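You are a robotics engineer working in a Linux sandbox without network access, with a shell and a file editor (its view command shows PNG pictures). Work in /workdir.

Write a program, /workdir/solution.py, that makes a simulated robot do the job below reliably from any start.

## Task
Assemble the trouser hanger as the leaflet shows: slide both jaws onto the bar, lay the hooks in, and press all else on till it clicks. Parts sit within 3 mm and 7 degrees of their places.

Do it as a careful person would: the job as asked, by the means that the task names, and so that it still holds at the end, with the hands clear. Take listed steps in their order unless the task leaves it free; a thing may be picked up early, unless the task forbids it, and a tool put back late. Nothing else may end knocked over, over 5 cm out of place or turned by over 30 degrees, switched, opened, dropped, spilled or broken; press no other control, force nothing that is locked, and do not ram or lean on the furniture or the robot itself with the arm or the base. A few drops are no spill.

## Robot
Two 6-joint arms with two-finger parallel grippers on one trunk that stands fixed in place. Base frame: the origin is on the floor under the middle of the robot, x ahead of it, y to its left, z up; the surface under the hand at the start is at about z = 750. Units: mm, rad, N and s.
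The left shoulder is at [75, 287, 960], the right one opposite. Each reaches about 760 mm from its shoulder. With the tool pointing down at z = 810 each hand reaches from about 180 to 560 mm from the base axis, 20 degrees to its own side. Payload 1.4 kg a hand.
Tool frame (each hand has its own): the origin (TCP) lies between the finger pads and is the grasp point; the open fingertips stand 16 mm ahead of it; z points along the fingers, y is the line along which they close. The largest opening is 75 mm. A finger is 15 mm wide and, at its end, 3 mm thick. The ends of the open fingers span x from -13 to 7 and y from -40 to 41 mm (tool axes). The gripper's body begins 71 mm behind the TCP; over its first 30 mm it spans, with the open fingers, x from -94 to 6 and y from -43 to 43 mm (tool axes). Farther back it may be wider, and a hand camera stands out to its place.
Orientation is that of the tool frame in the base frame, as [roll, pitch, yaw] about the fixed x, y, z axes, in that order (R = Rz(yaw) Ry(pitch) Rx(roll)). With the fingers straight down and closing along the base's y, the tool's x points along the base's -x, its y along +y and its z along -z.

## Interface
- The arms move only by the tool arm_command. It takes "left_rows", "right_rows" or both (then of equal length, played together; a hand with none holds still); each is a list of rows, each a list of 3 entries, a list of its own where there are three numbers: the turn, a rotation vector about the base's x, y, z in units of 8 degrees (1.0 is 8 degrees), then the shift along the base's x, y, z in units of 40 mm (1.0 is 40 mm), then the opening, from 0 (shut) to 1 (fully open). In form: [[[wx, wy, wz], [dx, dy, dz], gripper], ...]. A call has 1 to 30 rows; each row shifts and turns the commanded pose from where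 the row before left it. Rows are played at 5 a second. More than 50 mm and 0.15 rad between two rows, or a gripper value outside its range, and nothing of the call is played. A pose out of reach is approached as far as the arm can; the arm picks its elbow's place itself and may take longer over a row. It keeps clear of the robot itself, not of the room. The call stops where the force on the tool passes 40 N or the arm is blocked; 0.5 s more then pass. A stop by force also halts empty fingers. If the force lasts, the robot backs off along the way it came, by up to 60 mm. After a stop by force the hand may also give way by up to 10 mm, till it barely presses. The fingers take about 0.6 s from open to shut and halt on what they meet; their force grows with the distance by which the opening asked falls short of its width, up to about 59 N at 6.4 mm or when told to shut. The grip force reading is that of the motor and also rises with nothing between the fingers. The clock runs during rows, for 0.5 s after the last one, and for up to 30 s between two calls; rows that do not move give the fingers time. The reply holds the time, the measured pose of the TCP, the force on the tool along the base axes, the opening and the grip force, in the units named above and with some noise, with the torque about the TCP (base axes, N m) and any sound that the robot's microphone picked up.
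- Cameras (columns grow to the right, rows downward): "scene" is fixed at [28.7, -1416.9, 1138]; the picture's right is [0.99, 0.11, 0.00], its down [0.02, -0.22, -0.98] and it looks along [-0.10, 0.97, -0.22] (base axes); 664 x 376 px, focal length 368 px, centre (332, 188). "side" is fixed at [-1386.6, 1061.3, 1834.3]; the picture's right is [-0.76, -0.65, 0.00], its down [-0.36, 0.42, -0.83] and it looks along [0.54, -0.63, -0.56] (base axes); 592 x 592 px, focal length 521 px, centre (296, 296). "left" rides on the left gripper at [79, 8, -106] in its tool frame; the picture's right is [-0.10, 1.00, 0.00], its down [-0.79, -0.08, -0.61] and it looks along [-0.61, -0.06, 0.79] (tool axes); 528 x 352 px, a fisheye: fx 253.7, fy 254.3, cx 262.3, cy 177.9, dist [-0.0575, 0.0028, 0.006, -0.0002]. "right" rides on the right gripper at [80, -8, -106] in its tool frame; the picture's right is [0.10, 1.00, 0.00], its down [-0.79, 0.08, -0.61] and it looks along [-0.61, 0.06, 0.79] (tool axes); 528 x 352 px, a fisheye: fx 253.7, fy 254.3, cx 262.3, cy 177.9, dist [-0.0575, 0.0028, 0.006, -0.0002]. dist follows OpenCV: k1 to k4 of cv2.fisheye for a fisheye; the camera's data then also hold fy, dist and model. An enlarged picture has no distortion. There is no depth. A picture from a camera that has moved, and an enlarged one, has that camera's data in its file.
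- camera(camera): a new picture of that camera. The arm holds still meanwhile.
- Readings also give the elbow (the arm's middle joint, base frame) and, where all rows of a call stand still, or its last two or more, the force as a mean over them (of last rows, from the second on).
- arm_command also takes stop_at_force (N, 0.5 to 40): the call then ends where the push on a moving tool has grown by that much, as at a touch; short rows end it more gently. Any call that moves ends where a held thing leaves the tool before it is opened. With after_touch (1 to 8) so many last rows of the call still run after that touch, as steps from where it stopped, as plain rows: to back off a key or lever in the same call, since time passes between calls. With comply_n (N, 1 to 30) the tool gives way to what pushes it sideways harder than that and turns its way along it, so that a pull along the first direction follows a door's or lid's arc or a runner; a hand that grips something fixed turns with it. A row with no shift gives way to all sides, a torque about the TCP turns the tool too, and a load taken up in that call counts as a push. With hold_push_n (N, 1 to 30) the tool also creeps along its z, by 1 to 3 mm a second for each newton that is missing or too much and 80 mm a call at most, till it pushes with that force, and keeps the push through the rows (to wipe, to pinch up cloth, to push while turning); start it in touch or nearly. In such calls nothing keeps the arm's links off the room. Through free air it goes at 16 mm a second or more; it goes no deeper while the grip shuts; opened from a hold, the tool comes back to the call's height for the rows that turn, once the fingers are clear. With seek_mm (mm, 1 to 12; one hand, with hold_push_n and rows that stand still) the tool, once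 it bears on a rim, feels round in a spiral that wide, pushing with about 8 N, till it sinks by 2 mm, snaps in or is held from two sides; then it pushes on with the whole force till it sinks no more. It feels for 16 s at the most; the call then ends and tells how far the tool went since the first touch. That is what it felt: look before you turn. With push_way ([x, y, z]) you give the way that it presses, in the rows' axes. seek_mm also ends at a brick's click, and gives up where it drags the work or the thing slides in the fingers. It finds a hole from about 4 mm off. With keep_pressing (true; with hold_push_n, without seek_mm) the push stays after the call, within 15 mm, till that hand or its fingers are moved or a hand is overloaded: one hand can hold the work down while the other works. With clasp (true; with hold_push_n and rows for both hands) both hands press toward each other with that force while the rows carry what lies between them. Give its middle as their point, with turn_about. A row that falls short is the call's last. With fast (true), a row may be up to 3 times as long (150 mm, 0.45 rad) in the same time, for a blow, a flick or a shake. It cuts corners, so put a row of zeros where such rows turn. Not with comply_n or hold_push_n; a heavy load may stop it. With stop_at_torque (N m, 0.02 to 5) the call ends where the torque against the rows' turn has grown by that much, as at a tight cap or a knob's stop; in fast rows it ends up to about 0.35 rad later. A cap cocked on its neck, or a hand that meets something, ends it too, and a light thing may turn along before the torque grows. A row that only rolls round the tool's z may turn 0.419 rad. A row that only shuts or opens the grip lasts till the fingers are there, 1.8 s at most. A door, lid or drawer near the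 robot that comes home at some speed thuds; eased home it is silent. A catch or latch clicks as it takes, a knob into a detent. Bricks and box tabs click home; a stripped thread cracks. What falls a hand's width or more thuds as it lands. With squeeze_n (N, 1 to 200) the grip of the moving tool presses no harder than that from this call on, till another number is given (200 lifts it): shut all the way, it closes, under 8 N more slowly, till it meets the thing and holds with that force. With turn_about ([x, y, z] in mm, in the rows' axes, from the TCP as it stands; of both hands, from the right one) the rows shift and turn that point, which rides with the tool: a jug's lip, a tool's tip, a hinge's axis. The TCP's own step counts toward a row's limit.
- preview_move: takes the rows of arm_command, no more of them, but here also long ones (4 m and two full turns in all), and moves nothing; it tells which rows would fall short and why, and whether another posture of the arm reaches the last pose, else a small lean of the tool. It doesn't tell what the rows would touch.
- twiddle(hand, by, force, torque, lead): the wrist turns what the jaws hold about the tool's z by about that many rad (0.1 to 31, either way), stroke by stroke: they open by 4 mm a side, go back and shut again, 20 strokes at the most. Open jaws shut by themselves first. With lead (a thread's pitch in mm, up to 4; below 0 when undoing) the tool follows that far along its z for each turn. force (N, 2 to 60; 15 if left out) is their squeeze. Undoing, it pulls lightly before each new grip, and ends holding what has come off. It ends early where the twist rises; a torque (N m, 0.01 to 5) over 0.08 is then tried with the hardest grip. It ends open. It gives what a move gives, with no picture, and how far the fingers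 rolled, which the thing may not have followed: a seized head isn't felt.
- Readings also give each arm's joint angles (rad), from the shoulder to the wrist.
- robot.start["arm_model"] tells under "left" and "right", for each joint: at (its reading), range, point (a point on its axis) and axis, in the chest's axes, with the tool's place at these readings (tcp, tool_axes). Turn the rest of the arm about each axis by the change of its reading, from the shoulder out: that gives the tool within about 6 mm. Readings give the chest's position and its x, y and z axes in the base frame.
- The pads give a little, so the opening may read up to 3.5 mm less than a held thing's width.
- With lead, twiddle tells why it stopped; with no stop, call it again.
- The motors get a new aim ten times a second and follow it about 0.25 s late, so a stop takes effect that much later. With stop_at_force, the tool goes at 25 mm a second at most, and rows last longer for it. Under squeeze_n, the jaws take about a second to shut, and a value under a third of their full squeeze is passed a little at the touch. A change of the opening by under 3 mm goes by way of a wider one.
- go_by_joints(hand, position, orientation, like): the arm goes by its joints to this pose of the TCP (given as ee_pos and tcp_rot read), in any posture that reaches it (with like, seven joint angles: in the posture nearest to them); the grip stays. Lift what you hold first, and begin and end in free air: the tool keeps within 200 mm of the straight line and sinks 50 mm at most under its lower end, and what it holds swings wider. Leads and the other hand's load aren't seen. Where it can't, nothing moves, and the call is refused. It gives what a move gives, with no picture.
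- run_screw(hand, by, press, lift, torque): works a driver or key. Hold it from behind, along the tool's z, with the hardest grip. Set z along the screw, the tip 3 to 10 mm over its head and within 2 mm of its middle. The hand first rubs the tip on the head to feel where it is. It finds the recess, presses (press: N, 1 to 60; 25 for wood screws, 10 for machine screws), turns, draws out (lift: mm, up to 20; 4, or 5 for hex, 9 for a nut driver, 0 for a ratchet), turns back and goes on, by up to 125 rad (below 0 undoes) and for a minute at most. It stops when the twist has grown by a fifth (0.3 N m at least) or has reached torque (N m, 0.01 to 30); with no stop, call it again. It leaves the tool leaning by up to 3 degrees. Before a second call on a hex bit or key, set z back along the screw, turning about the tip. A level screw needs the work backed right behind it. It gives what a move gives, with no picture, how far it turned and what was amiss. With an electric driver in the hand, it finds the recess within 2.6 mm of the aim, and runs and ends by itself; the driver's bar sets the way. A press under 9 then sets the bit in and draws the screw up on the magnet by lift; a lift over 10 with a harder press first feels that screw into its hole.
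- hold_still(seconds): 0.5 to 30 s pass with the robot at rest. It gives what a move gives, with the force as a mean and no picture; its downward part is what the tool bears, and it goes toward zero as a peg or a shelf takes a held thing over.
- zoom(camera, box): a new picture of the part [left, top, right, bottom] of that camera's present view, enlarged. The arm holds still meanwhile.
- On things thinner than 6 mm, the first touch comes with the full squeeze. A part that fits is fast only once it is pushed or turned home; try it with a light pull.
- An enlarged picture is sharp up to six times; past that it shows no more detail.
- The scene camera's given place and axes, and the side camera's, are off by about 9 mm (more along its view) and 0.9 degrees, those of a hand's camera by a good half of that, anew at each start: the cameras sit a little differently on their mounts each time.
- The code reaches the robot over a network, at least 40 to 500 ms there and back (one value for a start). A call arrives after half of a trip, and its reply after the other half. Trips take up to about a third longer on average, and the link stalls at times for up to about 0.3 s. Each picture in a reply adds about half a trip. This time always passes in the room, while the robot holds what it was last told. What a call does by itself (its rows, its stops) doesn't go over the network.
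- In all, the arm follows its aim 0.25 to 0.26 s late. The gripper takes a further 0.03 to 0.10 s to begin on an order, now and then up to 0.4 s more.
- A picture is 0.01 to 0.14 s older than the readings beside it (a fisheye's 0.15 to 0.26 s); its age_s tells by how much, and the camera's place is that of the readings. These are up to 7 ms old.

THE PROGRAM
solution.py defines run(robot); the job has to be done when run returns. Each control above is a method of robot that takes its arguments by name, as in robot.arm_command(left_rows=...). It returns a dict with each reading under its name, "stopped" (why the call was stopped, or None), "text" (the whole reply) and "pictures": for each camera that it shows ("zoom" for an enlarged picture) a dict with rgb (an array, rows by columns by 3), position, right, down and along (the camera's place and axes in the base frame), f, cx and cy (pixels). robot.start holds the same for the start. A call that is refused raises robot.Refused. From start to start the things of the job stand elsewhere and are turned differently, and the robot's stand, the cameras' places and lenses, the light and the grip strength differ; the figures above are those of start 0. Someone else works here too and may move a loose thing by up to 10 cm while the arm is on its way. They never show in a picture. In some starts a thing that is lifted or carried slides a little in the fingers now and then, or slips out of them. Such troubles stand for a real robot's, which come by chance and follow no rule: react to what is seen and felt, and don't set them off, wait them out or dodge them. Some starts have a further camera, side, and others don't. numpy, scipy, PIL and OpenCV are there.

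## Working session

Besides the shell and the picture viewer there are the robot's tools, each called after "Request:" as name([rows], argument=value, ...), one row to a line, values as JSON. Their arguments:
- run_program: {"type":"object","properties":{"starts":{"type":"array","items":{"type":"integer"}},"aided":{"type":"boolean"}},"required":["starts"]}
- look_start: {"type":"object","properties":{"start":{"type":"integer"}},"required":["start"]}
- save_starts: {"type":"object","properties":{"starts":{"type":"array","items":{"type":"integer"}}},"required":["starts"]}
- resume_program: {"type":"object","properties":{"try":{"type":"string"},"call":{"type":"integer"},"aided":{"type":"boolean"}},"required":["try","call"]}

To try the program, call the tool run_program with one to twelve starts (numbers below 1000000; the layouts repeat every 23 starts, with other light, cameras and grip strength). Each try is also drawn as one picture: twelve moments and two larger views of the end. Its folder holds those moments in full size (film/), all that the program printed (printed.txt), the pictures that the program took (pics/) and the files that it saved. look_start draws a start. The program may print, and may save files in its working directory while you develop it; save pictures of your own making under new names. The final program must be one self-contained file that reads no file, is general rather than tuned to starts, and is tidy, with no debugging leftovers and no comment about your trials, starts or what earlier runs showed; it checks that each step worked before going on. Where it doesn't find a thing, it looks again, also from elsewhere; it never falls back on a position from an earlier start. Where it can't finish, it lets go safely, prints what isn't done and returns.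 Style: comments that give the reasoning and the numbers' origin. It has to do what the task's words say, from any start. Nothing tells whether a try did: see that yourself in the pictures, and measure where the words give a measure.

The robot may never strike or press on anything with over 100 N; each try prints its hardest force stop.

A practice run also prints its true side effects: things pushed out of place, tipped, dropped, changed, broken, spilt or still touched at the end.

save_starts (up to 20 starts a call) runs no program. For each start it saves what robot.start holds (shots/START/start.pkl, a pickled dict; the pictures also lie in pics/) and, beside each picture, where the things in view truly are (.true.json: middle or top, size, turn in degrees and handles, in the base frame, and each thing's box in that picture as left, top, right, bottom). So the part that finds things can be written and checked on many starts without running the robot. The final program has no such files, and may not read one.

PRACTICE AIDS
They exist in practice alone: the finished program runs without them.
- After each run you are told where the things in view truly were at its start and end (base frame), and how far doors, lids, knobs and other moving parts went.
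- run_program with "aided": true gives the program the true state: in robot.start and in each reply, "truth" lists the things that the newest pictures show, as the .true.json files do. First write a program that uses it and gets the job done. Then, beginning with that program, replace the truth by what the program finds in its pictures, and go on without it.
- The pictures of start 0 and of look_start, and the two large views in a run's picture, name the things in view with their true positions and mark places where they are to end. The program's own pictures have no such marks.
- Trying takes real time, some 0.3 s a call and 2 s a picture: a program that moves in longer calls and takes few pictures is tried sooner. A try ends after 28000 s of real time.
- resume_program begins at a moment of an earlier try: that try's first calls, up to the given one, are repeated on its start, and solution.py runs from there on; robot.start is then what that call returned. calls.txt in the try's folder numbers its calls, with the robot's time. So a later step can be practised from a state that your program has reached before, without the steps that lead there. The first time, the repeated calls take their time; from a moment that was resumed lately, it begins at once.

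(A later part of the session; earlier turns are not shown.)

Request:
run_program(starts=[0,1,3,4,5,6,7,8,9,10,11], aided=true)

```text
start 0: the program ran to its end; ended at 1333 s after 1065 calls; force stops 0; side effects: hanger stop0 is still touched; picture: runs/020_start0/film.png
truly, at the start (base frame, mm): white hanger frame middle [492.0, -20.0, 759.0], turned 85.0 degrees; large grey hook middle [349.0, 369.0, 755.0], turned 65.0 degrees; small grey hook middle [382.0, -195.0, 756.0], turned 105.0 degrees; blue hanger jaw middle [330.0, 40.0, 761.0], turned -174.0 degrees; blue hanger jaw middle [537.0, -311.0, 761.0], turned 38.0 degrees; white neck cover middle [412.0, 288.0, 757.0], turned -19.0 degrees; red size button middle [635.0, -211.0, 755.0], turned 176.0 degrees; black grip pad middle [462.0, 201.0, 754.0], turned 168.0 degrees; white hanger lever middle [496.0, 295.0, 754.0], turned 161.0 degrees; wide steel spring middle [572.0, 129.0, 760.0], turned -24.0 degrees; grey end stop middle [389.0, 51.0, 757.0], turned 164.0 degrees; black grip pad middle [430.0, -435.0, 754.0], turned 99.0 degrees; white hanger lever middle [419.0, -296.0, 754.0], turned 130.0 degrees; wide steel spring middle [621.0, -113.0, 760.0], turned 156.0 degrees; grey end stop middle [659.0, 16.0, 757.0], turned -68.0 degrees; teal dryer arm middle [375.0, -509.0, 758.0], turned 2.0 degrees
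truly, at the end (base frame, mm): white hanger frame middle [327.0, 11.0, 759.0], turned -89.0 degrees; large grey hook middle [380.0, 11.0, 755.0], turned -91.0 degrees; small grey hook middle [286.0, 11.0, 756.0], turned -90.0 degrees; blue hanger jaw middle [298.0, 126.0, 761.0], turned -91.0 degrees; blue hanger jaw middle [300.0, -108.0, 761.0], turned -89.0 degrees; white neck cover middle [342.0, 11.0, 759.0], turned -90.0 degrees; red size button middle [315.0, 11.0, 767.0], turned 167.0 degrees; black grip pad middle [262.0, 127.0, 757.0], turned -90.0 degrees; white hanger lever middle [496.0, 295.0, 754.0], turned 161.0 degrees; wide steel spring middle [572.0, 129.0, 760.0], turned -24.0 degrees; grey end stop middle [311.0, 168.0, 796.0], turned 91.0 degrees; black grip pad middle [264.0, -108.0, 757.0], turned 91.0 degrees; white hanger lever middle [419.0, -296.0, 754.0], turned 130.0 degrees; wide steel spring middle [621.0, -113.0, 760.0], turned 156.0 degrees; grey end stop middle [659.0, 16.0, 757.0], turned -68.0 degrees; teal dryer arm middle [375.0, -509.0, 758.0], turned 2.0 degrees
truly, parts that move: brown mailer right inner wall turns from 90 (shut) to 0 (open) degrees: 0 at the start, 0 to 0 on the way, 0 at the end
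the end stop on the left does not go in
a place is out of the left arm's reach
a place is out of the left arm's reach
a place is out of the left arm's reach
a place is out of the left arm's reach
a place is out of the left arm's reach
a place is out of the left arm's reach
a place is out of the left arm's reach
a place is out of the left arm's reach
a place is out of the left arm's reach
a place is out of the left arm's reach
a place is out of the left arm's reach
a place is out of the left arm's reach
a place is out of the left arm's reach
gave up at end stop on the left
real 3177 cpu 65

start 1: the program ran to its end; ended at 1148 s after 898 calls; force stops 0; side effects: none; picture: runs/020_start1/film.png
truly, at the start (base frame, mm): white hanger frame middle [507.0, -60.0, 759.0], turned -90.0 degrees; large grey hook middle [615.0, 114.0, 755.0], turned 91.0 degrees; small grey hook middle [375.0, -466.0, 756.0], turned -21.0 degrees; blue hanger jaw middle [418.0, 231.0, 761.0], turned 158.0 degrees; blue hanger jaw middle [367.0, -110.0, 761.0], turned 140.0 degrees; white neck cover middle [727.0, 243.0, 757.0], turned -141.0 degrees; red size button middle [441.0, -98.0, 755.0], turned -138.0 degrees; black grip pad middle [497.0, 283.0, 754.0], turned 135.0 degrees; white hanger lever middle [387.0, 55.0, 754.0], turned 171.0 degrees; wide steel spring middle [544.0, 214.0, 760.0], turned -141.0 degrees; grey end stop middle [393.0, -225.0, 757.0], turned -108.0 degrees; black grip pad middle [686.0, -275.0, 754.0], turned 75.0 degrees; white hanger lever middle [598.0, -414.0, 754.0], turned -157.0 degrees; wide steel spring middle [673.0, -171.0, 760.0], turned -130.0 degrees; grey end stop middle [634.0, -107.0, 757.0], turned 58.0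 degrees; blue packet middle [425.0, 465.0, 758.0], turned -6.0 degrees
truly, at the end (base frame, mm): white hanger frame middle [411.0, -36.0, 759.0], turned -100.0 degrees; large grey hook middle [464.0, -45.0, 755.0], turned -99.0 degrees; small grey hook middle [372.0, -30.0, 756.0], turned -99.0 degrees; blue hanger jaw middle [418.0, 231.0, 761.0], turned 158.0 degrees; blue hanger jaw middle [359.0, -327.0, 761.0], turned 0.0 degrees; white neck cover middle [427.0, -39.0, 759.0], turned -100.0 degrees; red size button middle [400.0, -34.0, 767.0], turned -128.0 degrees; black grip pad middle [497.0, 283.0, 754.0], turned 135.0 degrees; white hanger lever middle [387.0, 55.0, 754.0], turned 171.0 degrees; wide steel spring middle [544.0, 214.0, 760.0], turned -141.0 degrees; grey end stop middle [393.0, -225.0, 757.0], turned -108.0 degrees; black grip pad middle [686.0, -275.0, 754.0], turned 75.0 degrees; white hanger lever middle [598.0, -414.0, 754.0], turned -157.0 degrees; wide steel spring middle [673.0, -171.0, 760.0], turned -130.0 degrees; grey end stop middle [634.0, -107.0, 757.0], turned 58.0 degrees; blue packet middle [425.0, 465.0, 758.0], turned -6.0 degrees
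truly, parts that move: brown mailer right front ear turns from 90 (shut) to 0 (open) degrees: -0 at the start, -0 to -0 on the way, -0 at the end
the frame is no longer where it was
the fingers did not get round the large hook
the fingers did not get round the large hook
the fingers did not get round the large hook
the fingers did not get round the large hook
the frame is no longer where it was
the fingers did not get round the large hook
the frame is no longer where it was
the frame is no longer where it was
the fingers did not get round the neck cover
the fingers did not get round the neck cover
the fingers did not get round the neck cover
no way to move the lever
no way to move the lever
no way to move the lever
no way to move the lever
no way to move the lever
no way to move the lever
no way to move the lever
no way to move the lever
no way to move the lever
no way to move the lever
no way to move the lever
no way to move the lever
no way to move the lever
no way to move the lever
gave up at jaw on the left
real 2603 cpu 59

start 3: the program ran to its end; ended at 4574 s after 3207 calls; force stops 0; side effects: hanger pad1 is still touched; picture: runs/020_start3/film.png
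truly, at the start (base frame, mm): white hanger frame middle [461.0, -73.0, 759.0], turned -96.0 degrees; large grey hook middle [597.0, -232.0, 755.0], turned -175.0 degrees; small grey hook middle [331.0, -376.0, 756.0], turned -161.0 degrees; blue hanger jaw middle [313.0, 29.0, 761.0], turned -45.0 degrees; blue hanger jaw middle [515.0, -482.0, 761.0], turned 82.0 degrees; white neck cover middle [510.0, 192.0, 757.0], turned 130.0 degrees; red size button middle [576.0, -357.0, 755.0], turned 93.0 degrees; black grip pad middle [343.0, 197.0, 754.0], turned 79.0 degrees; white hanger lever middle [337.0, 352.0, 754.0], turned -48.0 degrees; wide steel spring middle [623.0, 17.0, 760.0], turned -178.0 degrees; grey end stop middle [630.0, 239.0, 757.0], turned 7.0 degrees; black grip pad middle [573.0, 21.0, 754.0], turned -10.0 degrees; white hanger lever middle [343.0, -155.0, 754.0], turned 104.0 degrees; wide steel spring middle [560.0, -45.0, 760.0], turned 8.0 degrees; teal dryer arm middle [375.0, -559.0, 758.0], turned 2.0 degrees; teal dryer arm middle [535.0, -559.0, 758.0], turned 178.0 degrees
truly, at the end (base frame, mm): white hanger frame middle [381.0, -10.0, 759.0], turned -89.0 degrees; large grey hook middle [434.0, -9.0, 755.0], turned -88.0 degrees; small grey hook middle [341.0, -11.0, 756.0], turned -88.0 degrees; blue hanger jaw middle [352.0, 107.0, 761.0], turned -89.0 degrees; blue hanger jaw middle [355.0, -146.0, 761.0], turned -89.0 degrees; white neck cover middle [396.0, -10.0, 759.0], turned 91.0 degrees; red size button middle [369.0, -10.0, 767.0], turned -37.0 degrees; black grip pad middle [316.0, 106.0, 758.0], turned 92.0 degrees; white hanger lever middle [337.0, 352.0, 754.0], turned -48.0 degrees; grey end stop middle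 [630.0, 239.0, 757.0], turned 7.0 degrees; black grip pad middle [319.0, -147.0, 757.0], turned -90.0 degrees; white hanger lever middle [298.0, -242.0, 754.0], turned 102.0 degrees; blue packet middle [375.0, 465.0, 758.0], turned -6.0 degrees; brown mailer right inner wall middle [410.0, 581.0, 751.0], turned to 0.0 degrees (shut 90.0, open 0.0); brown mailer right front ear middle [313.0, 655.0, 751.0], turned to -0.0 degrees (shut 90.0, open 0.0); brown mailer right outer wall middle [410.0, 650.0, 751.0], turned to 0.0 degrees (shut 90.0, open 0.0)
truly, parts that move: brown mailer right front ear turns from 90 (shut) to 0 (open) degrees: -0 at the start, -0 to -0 on the way, -0 at the end; brown mailer right inner wall turns from 90 (shut) to 0 (open) degrees: 0 at the start, 0 to 0 on the way, 0 at the end; brown mailer right wall top turns from 90 (shut) to 0 (open) degrees: 0 at the start, 0 to 0 on the way, 0 at the end; brown mailer right outer wall turns from 90 (shut) to 0 (open) degrees: 0 at the start, 0 to 0 on the way, 0 at the end
the fingers did not get round the large hook
the fingers did not get round the jaw
the pad is no longer where it was
the lever has been moved
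the pad on the right does not go in
the pad on the right does not go in
the pad on the right does not go in
the pad on the right does not go in
the pad on the right does not go in
the pad on the right does not go in
the pad on the right does not go in
the pad on the right does not go in
the pad on the right does not go in
the pad on the right does not go in
the pad on the right does not go in
gave up at pad on the right
real 8178 cpu 129

start 4: the program ran to its end; ended at 1721 s after 1358 calls; force stops 1, the hardest at 40 N; side effects: none; picture: runs/020_start4/film.png
truly, at the start (base frame, mm): white hanger frame middle [446.0, -69.0, 759.0], turned 86.0 degrees; large grey hook middle [647.0, 171.0, 755.0], turned 86.0 degrees; small grey hook middle [543.0, 8.0, 756.0], turned -157.0 degrees; blue hanger jaw middle [464.0, 185.0, 761.0], turned -138.0 degrees; blue hanger jaw middle [573.0, -275.0, 761.0], turned -76.0 degrees; white neck cover middle [707.0, -37.0, 757.0], turned -169.0 degrees; red size button middle [680.0, -141.0, 755.0], turned -32.0 degrees; black grip pad middle [569.0, 301.0, 754.0], turned -12.0 degrees; white hanger lever middle [429.0, 430.0, 754.0], turned -54.0 degrees; wide steel spring middle [515.0, 363.0, 760.0], turned 16.0 degrees; grey end stop middle [324.0, -76.0, 757.0], turned 170.0 degrees; black grip pad middle [549.0, -411.0, 754.0], turned -151.0 degrees; white hanger lever middle [401.0, -363.0, 754.0], turned -153.0 degrees; wide steel spring middle [514.0, -357.0, 760.0], turned 112.0 degrees; grey end stop middle [541.0, -116.0, 757.0], turned -59.0 degrees; teal dryer arm middle [425.0, -509.0, 758.0], turned 2.0 degrees
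truly, at the end (base frame, mm): white hanger frame middle [411.0, -27.0, 759.0], turned -89.0 degrees; large grey hook middle [464.0, -26.0, 755.0], turned -89.0 degrees; small grey hook middle [371.0, -28.0, 756.0], turned -88.0 degrees; blue hanger jaw middle [381.0, 86.0, 761.0], turned -90.0 degrees; blue hanger jaw middle [385.0, -147.0, 761.0], turned -89.0 degrees; white neck cover middle [426.0, -27.0, 759.0], turned -88.0 degrees; red size button middle [399.0, -27.0, 767.0], turned -144.0 degrees; white hanger lever middle [381.0, 86.0, 765.0], turned -90.0 degrees; wide steel spring middle [373.0, 86.0, 761.0], turned 90.0 degrees; grey end stop middle [396.0, 128.0, 757.0], turned 92.0 degrees; black grip pad middle [349.0, -148.0, 757.0], turned -88.0 degrees; white hanger lever middle [385.0, -147.0, 765.0], turned -88.0 degrees; wide steel spring middle [377.0, -148.0, 761.0], turned 92.0 degrees; grey end stop middle [402.0, -182.0, 757.0], turned -87.0 degrees; blue packet middle [425.0, 515.0, 758.0], turned -6.0 degrees; teal dryer arm middle [425.0, -509.0, 758.0], turned 2.0 degrees
truly, parts that move: brown mailer right front ear turns from 90 (shut) to 0 (open) degrees: -0 at the start, -0 to -0 on the way, -0 at the end; brown mailer right inner wall turns from 90 (shut) to 0 (open) degrees: 0 at the start, 0 to 0 on the way, 0 at the end
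the fingers did not get round the large hook
the fingers did not get round the large hook
the large hook has slipped
the fingers did not get round the button
the fingers did not get round the button
the fingers missed the button
the right arm was stopped: stopped in row 2 (right hand): the force on the tool passed its limit at 40 N (the readings are from after the stop); the commanded pose is now the measured one
the fingers did not get round the end stop
the fingers did not get round the neck cover
the fingers did not get round the neck cover
the fingers did not get round the jaw
the fingers did not get round the jaw
the fingers did not get round the pad
done
real 3577 cpu 79

start 5: the program ran to its end; ended at 3261 s after 2859 calls; force stops 0; side effects: none; picture: runs/020_start5/film.png
truly, at the start (base frame, mm): white hanger frame middle [507.0, -66.0, 759.0], turned -88.0 degrees; large grey hook middle [706.0, -46.0, 755.0], turned -156.0 degrees; small grey hook middle [586.0, -58.0, 756.0], turned -4.0 degrees; blue hanger jaw middle [543.0, 238.0, 761.0], turned 67.0 degrees; blue hanger jaw middle [420.0, -68.0, 761.0], turned 11.0 degrees; white neck cover middle [650.0, 151.0, 757.0], turned -92.0 degrees; red size button middle [363.0, -228.0, 755.0], turned -7.0 degrees; black grip pad middle [400.0, 398.0, 754.0], turned 148.0 degrees; white hanger lever middle [370.0, 322.0, 754.0], turned 118.0 degrees; wide steel spring middle [384.0, 37.0, 760.0], turned -48.0 degrees; grey end stop middle [324.0, -15.0, 757.0], turned 27.0 degrees; black grip pad middle [660.0, -287.0, 754.0], turned 34.0 degrees; white hanger lever middle [445.0, -354.0, 754.0], turned 117.0 degrees; wide steel spring middle [611.0, -260.0, 760.0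], turned -135.0 degrees; grey end stop middle [601.0, -446.0, 757.0], turned -129.0 degrees; blue packet middle [425.0, 465.0, 758.0], turned -6.0 degrees
truly, at the end (base frame, mm): white hanger frame middle [426.0, -46.0, 759.0], turned -114.0 degrees; large grey hook middle [474.0, -68.0, 755.0], turned -114.0 degrees; small grey hook middle [390.0, -30.0, 756.0], turned -115.0 degrees; blue hanger jaw middle [447.0, 71.0, 761.0], turned -114.0 degrees; blue hanger jaw middle [356.0, -135.0, 761.0], turned -113.0 degrees; white neck cover middle [440.0, -53.0, 759.0], turned -114.0 degrees; red size button middle [415.0, -41.0, 767.0], turned -136.0 degrees; white hanger lever middle [447.0, 71.0, 765.0], turned -114.0 degrees; wide steel spring middle [440.0, 75.0, 761.0], turned -113.0 degrees; grey end stop middle [478.0, 100.0, 757.0], turned 66.0 degrees; black grip pad middle [323.0, -121.0, 757.0], turned 67.0 degrees; white hanger lever middle [356.0, -135.0, 765.0], turned -113.0 degrees; wide steel spring middle [349.0, -132.0, 761.0], turned -112.0 degrees; grey end stop middle [352.0, -183.0, 757.0], turned 66.0 degrees; blue packet middle [425.0, 465.0, 758.0], turned -6.0 degrees; teal dryer arm middle [425.0, -559.0, 758.0], turned 2.0 degrees
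truly, parts that move: brown mailer right front ear turns from 90 (shut) to 0 (open) degrees: -0 at the start, -0 to -0 on the way, -0 at the end; brown mailer right inner wall turns from 90 (shut) to 0 (open) degrees: 0 at the start, 0 to 0 on the way, 0 at the end; brown mailer right wall top turns from 90 (shut) to 0 (open) degrees: 0 at the start, 0 to 0 on the way, 0 at the end
the large hook is no longer where it was
the fingers did not get round the pad
the pad has been moved
the pad has been moved
the end stop on the left does not go in
the end stop has slipped
the fingers did not get round the end stop
the fingers did not get round the end stop
the end stop on the right does not go in
the end stop on the right does not go in
the end stop on the right does not go in
the end stop on the right does not go in
the end stop on the right does not go in
the fingers did not get round the spring
done
real 6781 cpu 132

start 6: the program ran to its end; ended at 495 s after 439 calls; force stops 8, the hardest at 40 N; side effects: none; picture: runs/020_start6/film.png
truly, at the start (base frame, mm): white hanger frame middle [468.0, -112.0, 759.0], turned 93.0 degrees; large grey hook middle [567.0, 133.0, 755.0], turned -73.0 degrees; small grey hook middle [317.0, -43.0, 756.0], turned 175.0 degrees; blue hanger jaw middle [354.0, 427.0, 761.0], turned -174.0 degrees; blue hanger jaw middle [363.0, -406.0, 761.0], turned 112.0 degrees; white neck cover middle [388.0, 26.0, 757.0], turned 137.0 degrees; red size button middle [615.0, -274.0, 755.0], turned 110.0 degrees; black grip pad middle [335.0, 44.0, 754.0], turned 82.0 degrees; white hanger lever middle [542.0, 254.0, 754.0], turned 157.0 degrees; wide steel spring middle [616.0, 356.0, 760.0], turned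 -15.0 degrees; grey end stop middle [400.0, -154.0, 757.0], turned -42.0 degrees; black grip pad middle [575.0, -76.0, 754.0], turned -70.0 degrees; white hanger lever middle [576.0, -195.0, 754.0], turned 64.0 degrees; wide steel spring middle [396.0, -73.0, 760.0], turned -149.0 degrees; grey end stop middle [433.0, -333.0, 757.0], turned -138.0 degrees; teal dryer arm middle [375.0, -509.0, 758.0], turned 2.0 degrees
truly, at the end (base frame, mm): white hanger frame middle [348.0, -30.0, 759.0], turned -89.0 degrees; large grey hook middle [402.0, -30.0, 755.0], turned -89.0 degrees; small grey hook middle [308.0, -31.0, 756.0], turned -89.0 degrees; blue hanger jaw middle [354.0, 427.0, 761.0], turned -174.0 degrees; blue hanger jaw middle [363.0, -406.0, 761.0], turned 112.0 degrees; white neck cover middle [388.0, 26.0, 757.0], turned 137.0 degrees; red size button middle [615.0, -274.0, 755.0], turned 110.0 degrees; black grip pad middle [287.0, 29.0, 754.0], turned 91.0 degrees; white hanger lever middle [542.0, 254.0, 754.0], turned 157.0 degrees; wide steel spring middle [616.0, 356.0, 760.0], turned -15.0 degrees; grey end stop middle [400.0, -154.0, 757.0], turned -42.0 degrees; black grip pad middle [575.0, -76.0, 754.0], turned -70.0 degrees; white hanger lever middle [576.0, -195.0, 754.0], turned 64.0 degrees; wide steel spring middle [415.0, -97.0, 760.0], turned -180.0 degrees; grey end stop middle [433.0, -333.0, 757.0], turned -138.0 degrees; blue packet middle [375.0, 515.0, 758.0], turned -6.0 degrees
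the button has been moved
the fingers did not get round the button
a place is out of the right arm's reach
the button has been moved
the fingers did not get round the button
the right arm was stopped: stopped in row 2 (right hand): the force on the tool passed its limit at 40 N (the readings are from after the stop); the commanded pose is now the measured one
the right arm was stopped: stopped in row 2 (right hand): the force on the tool passed its limit at 40 N (the readings are from after the stop); the commanded pose is now the measured one
the right arm was stopped: stopped in row 11 (right hand): the force on the tool passed its limit at 40 N (the readings are from after the stop); the commanded pose is now the measured one
the right arm was stopped: stopped in row 11 (right hand): the force on the tool passed its limit at 40 N (the readings are from after the stop); the commanded pose is now the measured one
the right arm was stopped: stopped in row 2 (right hand): the force on the tool passed its limit at 40 N (the readings are from after the stop); the commanded pose is now the measured one
the right arm was stopped: stopped in row 17 (right hand): the force on the tool passed its limit at 40 N (the readings are from after the stop); the commanded pose is now the measured one
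the right arm was stopped: stopped in row 7 (right hand): the force on the tool passed its limit at 40 N (the readings are from after the stop); the commanded pose is now the measured one
the right arm was stopped: stopped in row 14 (right hand): the force on the tool passed its limit at 40 N (the readings are from after the stop); the commanded pose is now the measured one
the lever has been moved
gave up at button
real 1234 cpu 49

start 7: the program ran to its end; ended at 1240 s after 1039 calls; force stops 1, the hardest at 40 N; side effects: none; picture: runs/020_start7/film.png
truly, at the start (base frame, mm): white hanger frame middle [449.0, -50.0, 759.0], turned -93.0 degrees; large grey hook middle [593.0, 80.0, 755.0], turned 69.0 degrees; small grey hook middle [653.0, -166.0, 756.0], turned 4.0 degrees; blue hanger jaw middle [564.0, -49.0, 761.0], turned 129.0 degrees; blue hanger jaw middle [414.0, -326.0, 761.0], turned 1.0 degrees; white neck cover middle [367.0, 170.0, 757.0], turned -96.0 degrees; red size button middle [319.0, -164.0, 755.0], turned -97.0 degrees; white hanger lever middle [565.0, 229.0, 754.0], turned 15.0 degrees; wide steel spring middle [400.0, 258.0, 760.0], turned 78.0 degrees; grey end stop middle [598.0, 313.0, 757.0], turned -134.0 degrees; black grip pad middle [578.0, -153.0, 754.0], turned -77.0 degrees; white hanger lever middle [528.0, -445.0, 754.0], turned -69.0 degrees; wide steel spring middle [549.0, -262.0, 760.0], turned -19.0 degrees; grey end stop middle [303.0, -45.0, 757.0], turned 140.0 degrees; blue packet middle [375.0, 465.0, 758.0], turned -6.0 degrees; brown mailer right inner wall middle [410.0, 581.0, 751.0], turned to 0.0 degrees (shut 90.0, open 0.0)
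truly, at the end (base frame, mm): white hanger frame middle [359.0, -35.0, 759.0], turned -90.0 degrees; large grey hook middle [412.0, -35.0, 755.0], turned -90.0 degrees; small grey hook middle [319.0, -35.0, 756.0], turned -91.0 degrees; blue hanger jaw middle [331.0, 84.0, 761.0], turned -91.0 degrees; blue hanger jaw middle [331.0, -153.0, 761.0], turned -89.0 degrees; white neck cover middle [374.0, -35.0, 759.0], turned -90.0 degrees; red size button middle [347.0, -35.0, 767.0], turned 5.0 degrees; black grip pad middle [295.0, 85.0, 757.0], turned -92.0 degrees; white hanger lever middle [565.0, 229.0, 754.0], turned 15.0 degrees; wide steel spring middle [400.0, 258.0, 760.0], turned 78.0 degrees; grey end stop middle [598.0, 313.0, 757.0], turned -134.0 degrees; black grip pad middle [529.0, -199.0, 754.0], turned -75.0 degrees; white hanger lever middle [528.0, -445.0, 754.0], turned -69.0 degrees; wide steel spring middle [559.0, -266.0, 760.0], turned -20.0 degrees; grey end stop middle [300.0, -94.0, 757.0], turned 91.0 degrees; blue packet middle [375.0, 465.0, 758.0], turned -6.0 degrees
truly, parts that move: brown mailer right inner wall turns from 90 (shut) to 0 (open) degrees: 0 at the start, 0 to 0 on the way, 0 at the end; brown mailer right front ear turns from 90 (shut) to 0 (open) degrees: -0 at the start, -0 to -0 on the way, -0 at the end
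the right arm was stopped: stopped in row 7 (right hand): the held thing left the tool; the commanded pose is now the measured one
the fingers did not get round the jaw
the fingers did not get round the pad
the fingers did not get round the pad
the frame is no longer where it was
the pad is no longer where it was
the right arm was stopped: stopped in row 2 (right hand): the force on the tool passed its limit at 40 N (the readings are from after the stop); the commanded pose is now the measured one
the fingers did not get round the pad
the fingers did not get round the pad
the fingers did not get round the pad
the fingers did not get round the pad
the fingers did not get round the pad
the fingers did not get round the pad
the fingers did not get round the pad
the fingers did not get round the pad
the fingers did not get round the pad
gave up at pad on the right
real 2843 cpu 64

start 8: the program ran to its end; ended at 1034 s after 946 calls; force stops 0; side effects: hanger pad1 is still touched; picture: runs/020_start8/film.png
truly, at the start (base frame, mm): white hanger frame middle [457.0, -60.0, 759.0], turned -90.0 degrees; large grey hook middle [612.0, 39.0, 755.0], turned 87.0 degrees; small grey hook middle [629.0, -69.0, 756.0], turned 90.0 degrees; blue hanger jaw middle [484.0, 223.0, 761.0], turned -158.0 degrees; blue hanger jaw middle [340.0, -277.0, 761.0], turned 148.0 degrees; white neck cover middle [376.0, 293.0, 757.0], turned 35.0 degrees; red size button middle [536.0, -96.0, 755.0], turned -100.0 degrees; black grip pad middle [312.0, -59.0, 754.0], turned 136.0 degrees; white hanger lever middle [363.0, 53.0, 754.0], turned -161.0 degrees; wide steel spring middle [594.0, 186.0, 760.0], turned 80.0 degrees; grey end stop middle [496.0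, 138.0, 757.0], turned 164.0 degrees; black grip pad middle [563.0, -56.0, 754.0], turned 164.0 degrees; white hanger lever middle [551.0, -245.0, 754.0], turned 3.0 degrees; wide steel spring middle [633.0, -266.0, 760.0], turned 159.0 degrees; grey end stop middle [547.0, -150.0, 757.0], turned 69.0 degrees; teal dryer arm middle [375.0, -559.0, 758.0], turned 2.0 degrees
truly, at the end (base frame, mm): white hanger frame middle [364.0, -32.0, 759.0], turned -91.0 degrees; large grey hook middle [417.0, -32.0, 755.0], turned -90.0 degrees; small grey hook middle [323.0, -32.0, 756.0], turned -90.0 degrees; blue hanger jaw middle [338.0, 83.0, 761.0], turned -93.0 degrees; blue hanger jaw middle [334.0, -149.0, 761.0], turned -91.0 degrees; white neck cover middle [379.0, -32.0, 759.0], turned 89.0 degrees; red size button middle [352.0, -32.0, 767.0], turned 94.0 degrees; black grip pad middle [302.0, 85.0, 757.0], turned -91.0 degrees; white hanger lever middle [422.0, 181.0, 754.0], turned -149.0 degrees; wide steel spring middle [594.0, 186.0, 760.0], turned 80.0 degrees; grey end stop middle [496.0, 138.0, 757.0], turned 164.0 degrees; black grip pad middle [521.0, -83.0, 804.0], turned 164.0 degrees; white hanger lever middle [551.0, -245.0, 754.0], turned 3.0 degrees; wide steel spring middle [633.0, -266.0, 760.0], turned 159.0 degrees; grey end stop middle [547.0, -150.0, 757.0], turned 69.0 degrees; blue packet middle [375.0, 465.0, 758.0], turned -6.0 degrees
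the small hook has slipped
the fingers did not get round the small hook
the fingers did not get round the small hook
the fingers did not get round the small hook
the fingers did not get round the small hook
the fingers did not get round the small hook
the frame is no longer where it was
a place is out of the right arm's reach
a place is out of the right arm's reach
a place is out of the right arm's reach
a place is out of the right arm's reach
a place is out of the right arm's reach
a place is out of the right arm's reach
a place is out of the right arm's reach
a place is out of the right arm's reach
a place is out of the right arm's reach
a place is out of the right arm's reach
a place is out of the right arm's reach
a place is out of the right arm's reach
a place is out of the right arm's reach
gave up at pad on the right
real 2473 cpu 65

start 9: the program ran to its end; ended at 866 s after 655 calls; force stops 0; side effects: none; picture: runs/020_start9/film.png
truly, at the start (base frame, mm): white hanger frame middle [358.0, -45.0, 759.0], turned -103.0 degrees; large grey hook middle [537.0, 132.0, 755.0], turned -50.0 degrees; small grey hook middle [616.0, -88.0, 756.0], turned 147.0 degrees; blue hanger jaw middle [389.0, 228.0, 761.0], turned 79.0 degrees; blue hanger jaw middle [518.0, -284.0, 761.0], turned 30.0 degrees; white neck cover middle [237.0, 159.0, 757.0], turned 151.0 degrees; red size button middle [550.0, -410.0, 755.0], turned 44.0 degrees; black grip pad middle [601.0, 285.0, 754.0], turned 151.0 degrees; white hanger lever middle [334.0, 346.0, 754.0], turned 67.0 degrees; wide steel spring middle [531.0, 278.0, 760.0], turned 168.0 degrees; grey end stop middle [462.0, 295.0, 757.0], turned 37.0 degrees; black grip pad middle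 [413.0, -298.0, 754.0], turned 91.0 degrees; white hanger lever middle [312.0, -357.0, 754.0], turned 170.0 degrees; wide steel spring middle [457.0, -83.0, 760.0], turned -13.0 degrees; grey end stop middle [533.0, -28.0, 757.0], turned 60.0 degrees; blue packet middle [325.0, 465.0, 758.0], turned -6.0 degrees
truly, at the end (base frame, mm): white hanger frame middle [356.0, -44.0, 759.0], turned -102.0 degrees; large grey hook middle [408.0, -56.0, 755.0], turned -102.0 degrees; small grey hook middle [318.0, -36.0, 756.0], turned -102.0 degrees; blue hanger jaw middle [389.0, 228.0, 761.0], turned 79.0 degrees; blue hanger jaw middle [518.0, -284.0, 761.0], turned 30.0 degrees; white neck cover middle [237.0, 159.0, 757.0], turned 151.0 degrees; red size button middle [345.0, -42.0, 767.0], turned 129.0 degrees; white hanger lever middle [334.0, 346.0, 754.0], turned 67.0 degrees; black grip pad middle [413.0, -298.0, 754.0], turned 91.0 degrees; white hanger lever middle [312.0, -357.0, 754.0], turned 170.0 degrees; wide steel spring middle [394.0, -126.0, 760.0], turned 0.0 degrees; grey end stop middle [533.0, -28.0, 757.0], turned 60.0 degrees; blue packet middle [325.0, 465.0, 758.0], turned -6.0 degrees; teal dryer arm middle [325.0, -559.0, 758.0], turned 2.0 degrees; yellow packet middle [455.0, 475.0, 758.0], turned 6.0 degrees; teal dryer arm middle [325.0, -623.0, 758.0], turned 180.0 degrees
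truly, parts that move: brown mailer right inner wall turns from 90 (shut) to 0 (open) degrees: 0 at the start, 0 to 0 on the way, 0 at the end; brown mailer right outer wall turns from 90 (shut) to 0 (open) degrees: 0 at the start, 0 to 0 on the way, 0 at the end
the fingers did not get round the neck cover
the fingers did not get round the neck cover
the fingers did not get round the neck cover
the fingers did not get round the neck cover
the fingers did not get round the neck cover
the fingers did not get round the neck cover
the fingers did not get round the neck cover
the fingers did not get round the neck cover
the fingers did not get round the neck cover
the fingers did not get round the neck cover
the fingers did not get round the neck cover
the fingers did not get round the neck cover
the fingers did not get round the neck cover
the fingers did not get round the neck cover
gave up at neck cover
real 1821 cpu 57

start 10: the program ran to its end; ended at 1020 s after 1035 calls; force stops 1, the hardest at 40 N; side effects: none; picture: runs/020_start10/film.png
truly, at the start (base frame, mm): white hanger frame middle [454.0, 22.0, 759.0], turned -169.0 degrees; large grey hook middle [609.0, 383.0, 755.0], turned 72.0 degrees; small grey hook middle [585.0, -100.0, 756.0], turned -11.0 degrees; blue hanger jaw middle [441.0, 257.0, 761.0], turned 177.0 degrees; blue hanger jaw middle [524.0, -223.0, 761.0], turned 25.0 degrees; white neck cover middle [667.0, 209.0, 757.0], turned 14.0 degrees; red size button middle [341.0, -106.0, 755.0], turned -31.0 degrees; black grip pad middle [525.0, 224.0, 754.0], turned -89.0 degrees; white hanger lever middle [459.0, 410.0, 754.0], turned -134.0 degrees; wide steel spring middle [634.0, 134.0, 760.0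], turned -122.0 degrees; grey end stop middle [434.0, 111.0, 757.0], turned 84.0 degrees; black grip pad middle [429.0, -86.0, 754.0], turned 89.0 degrees; white hanger lever middle [391.0, -299.0, 754.0], turned -175.0 degrees; wide steel spring middle [470.0, -356.0, 760.0], turned 135.0 degrees; grey end stop middle [303.0, -176.0, 757.0], turned -102.0 degrees; blue packet middle [375.0, 515.0, 758.0], turned -6.0 degrees
truly, at the end (base frame, mm): white hanger frame middle [414.0, 68.0, 759.0], turned 135.0 degrees; large grey hook middle [611.0, 386.0, 755.0], turned 53.0 degrees; small grey hook middle [442.0, 96.0, 756.0], turned 136.0 degrees; blue hanger jaw middle [441.0, 257.0, 761.0], turned 177.0 degrees; blue hanger jaw middle [524.0, -223.0, 761.0], turned 25.0 degrees; white neck cover middle [667.0, 209.0, 757.0], turned 14.0 degrees; red size button middle [341.0, -106.0, 755.0], turned -31.0 degrees; black grip pad middle [525.0, 224.0, 754.0], turned -89.0 degrees; white hanger lever middle [459.0, 410.0, 754.0], turned -134.0 degrees; wide steel spring middle [634.0, 134.0, 760.0], turned -122.0 degrees; grey end stop middle [423.0, 121.0, 757.0], turned 79.0 degrees; black grip pad middle [597.0, -48.0, 754.0], turned -158.0 degrees; white hanger lever middle [391.0, -299.0, 754.0], turned -175.0 degrees; wide steel spring middle [470.0, -356.0, 760.0], turned 135.0 degrees; grey end stop middle [303.0, -176.0, 757.0], turned -102.0 degrees; teal dryer arm middle [375.0, -509.0, 758.0], turned 2.0 degrees
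truly, parts that move: brown mailer right inner wall turns from 90 (shut) to 0 (open) degrees: 0 at the start, 0 to 0 on the way, 0 at the end; brown mailer right front ear turns from 90 (shut) to 0 (open) degrees: -0 at the start, -0 to -0 on the way, -0 at the end; brown mailer right wall top turns from 90 (shut) to 0 (open) degrees: 0 at the start, 0 to 0 on the way, 0 at the end
the right arm was stopped: stopped in row 2 (right hand): the force on the tool passed its limit at 40 N (the readings are from after the stop); the commanded pose is now the measured one
the frame is no longer where it was
the frame is no longer where it was
the fingers did not get round the frame
the frame has slipped
the frame is no longer where it was
the fingers did not get round the frame
the fingers did not get round the frame
the fingers did not get round the frame
the fingers did not get round the frame
the fingers did not get round the frame
the fingers did not get round the frame
the fingers did not get round the frame
the fingers did not get round the frame
gave up at large hook
real 2528 cpu 61

start 11: the program ran to its end; ended at 1480 s after 823 calls; force stops 0; side effects: none; picture: runs/020_start11/film.png
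truly, at the start (base frame, mm): white hanger frame middle [489.0, 33.0, 759.0], turned -82.0 degrees; large grey hook middle [625.0, 10.0, 755.0], turned 50.0 degrees; small grey hook middle [357.0, -107.0, 756.0], turned 67.0 degrees; blue hanger jaw middle [477.0, 318.0, 761.0], turned 20.0 degrees; blue hanger jaw middle [617.0, -235.0, 761.0], turned -173.0 degrees; white neck cover middle [401.0, 361.0, 757.0], turned -27.0 degrees; red size button middle [511.0, -303.0, 755.0], turned -8.0 degrees; black grip pad middle [404.0, -35.0, 754.0], turned -78.0 degrees; white hanger lever middle [603.0, 165.0, 754.0], turned 10.0 degrees; wide steel spring middle [314.0, 207.0, 760.0], turned 64.0 degrees; grey end stop middle [339.0, -2.0, 757.0], turned -110.0 degrees; black grip pad middle [502.0, -213.0, 754.0], turned -105.0 degrees; white hanger lever middle [449.0, -205.0, 754.0], turned 1.0 degrees; wide steel spring middle [654.0, -125.0, 760.0], turned -37.0 degrees; grey end stop middle [302.0, 114.0, 757.0], turned 128.0 degrees; teal dryer arm middle [375.0, -459.0, 758.0], turned 2.0 degrees
truly, at the end (base frame, mm): white hanger frame middle [489.0, -128.0, 763.0], turned -78.0 degrees; large grey hook middle [541.0, -118.0, 758.0], turned -78.0 degrees; small grey hook middle [450.0, -137.0, 759.0], turned -78.0 degrees; blue hanger jaw middle [439.0, -26.0, 761.0], turned -79.0 degrees; blue hanger jaw middle [486.0, -251.0, 767.0], turned -78.0 degrees; white neck cover middle [504.0, -125.0, 762.0], turned -78.0 degrees; red size button middle [477.0, -130.0, 771.0], turned -134.0 degrees; black grip pad middle [404.0, -33.0, 757.0], turned -79.0 degrees; white hanger lever middle [603.0, 165.0, 754.0], turned 10.0 degrees; wide steel spring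 middle [351.0, 279.0, 760.0], turned 121.0 degrees; grey end stop middle [339.0, -2.0, 757.0], turned -110.0 degrees; black grip pad middle [502.0, -213.0, 754.0], turned -106.0 degrees; white hanger lever middle [383.0, -219.0, 754.0], turned -89.0 degrees; wide steel spring middle [654.0, -125.0, 760.0], turned -37.0 degrees; grey end stop middle [302.0, 114.0, 757.0], turned 128.0 degrees; blue packet middle [375.0, 565.0, 758.0], turned -6.0 degrees
the frame is no longer where it was
the frame is not to be found
the frame is not to be found
the frame is not to be found
the frame is not to be found
the frame is not to be found
the frame is not to be found
the frame is not to be found
the frame is not to be found
the frame is not to be found
the frame is not to be found
the frame is not to be found
the frame is not to be found
the frame is not to be found
gave up at pad on the left
real 3102 cpu 117
```

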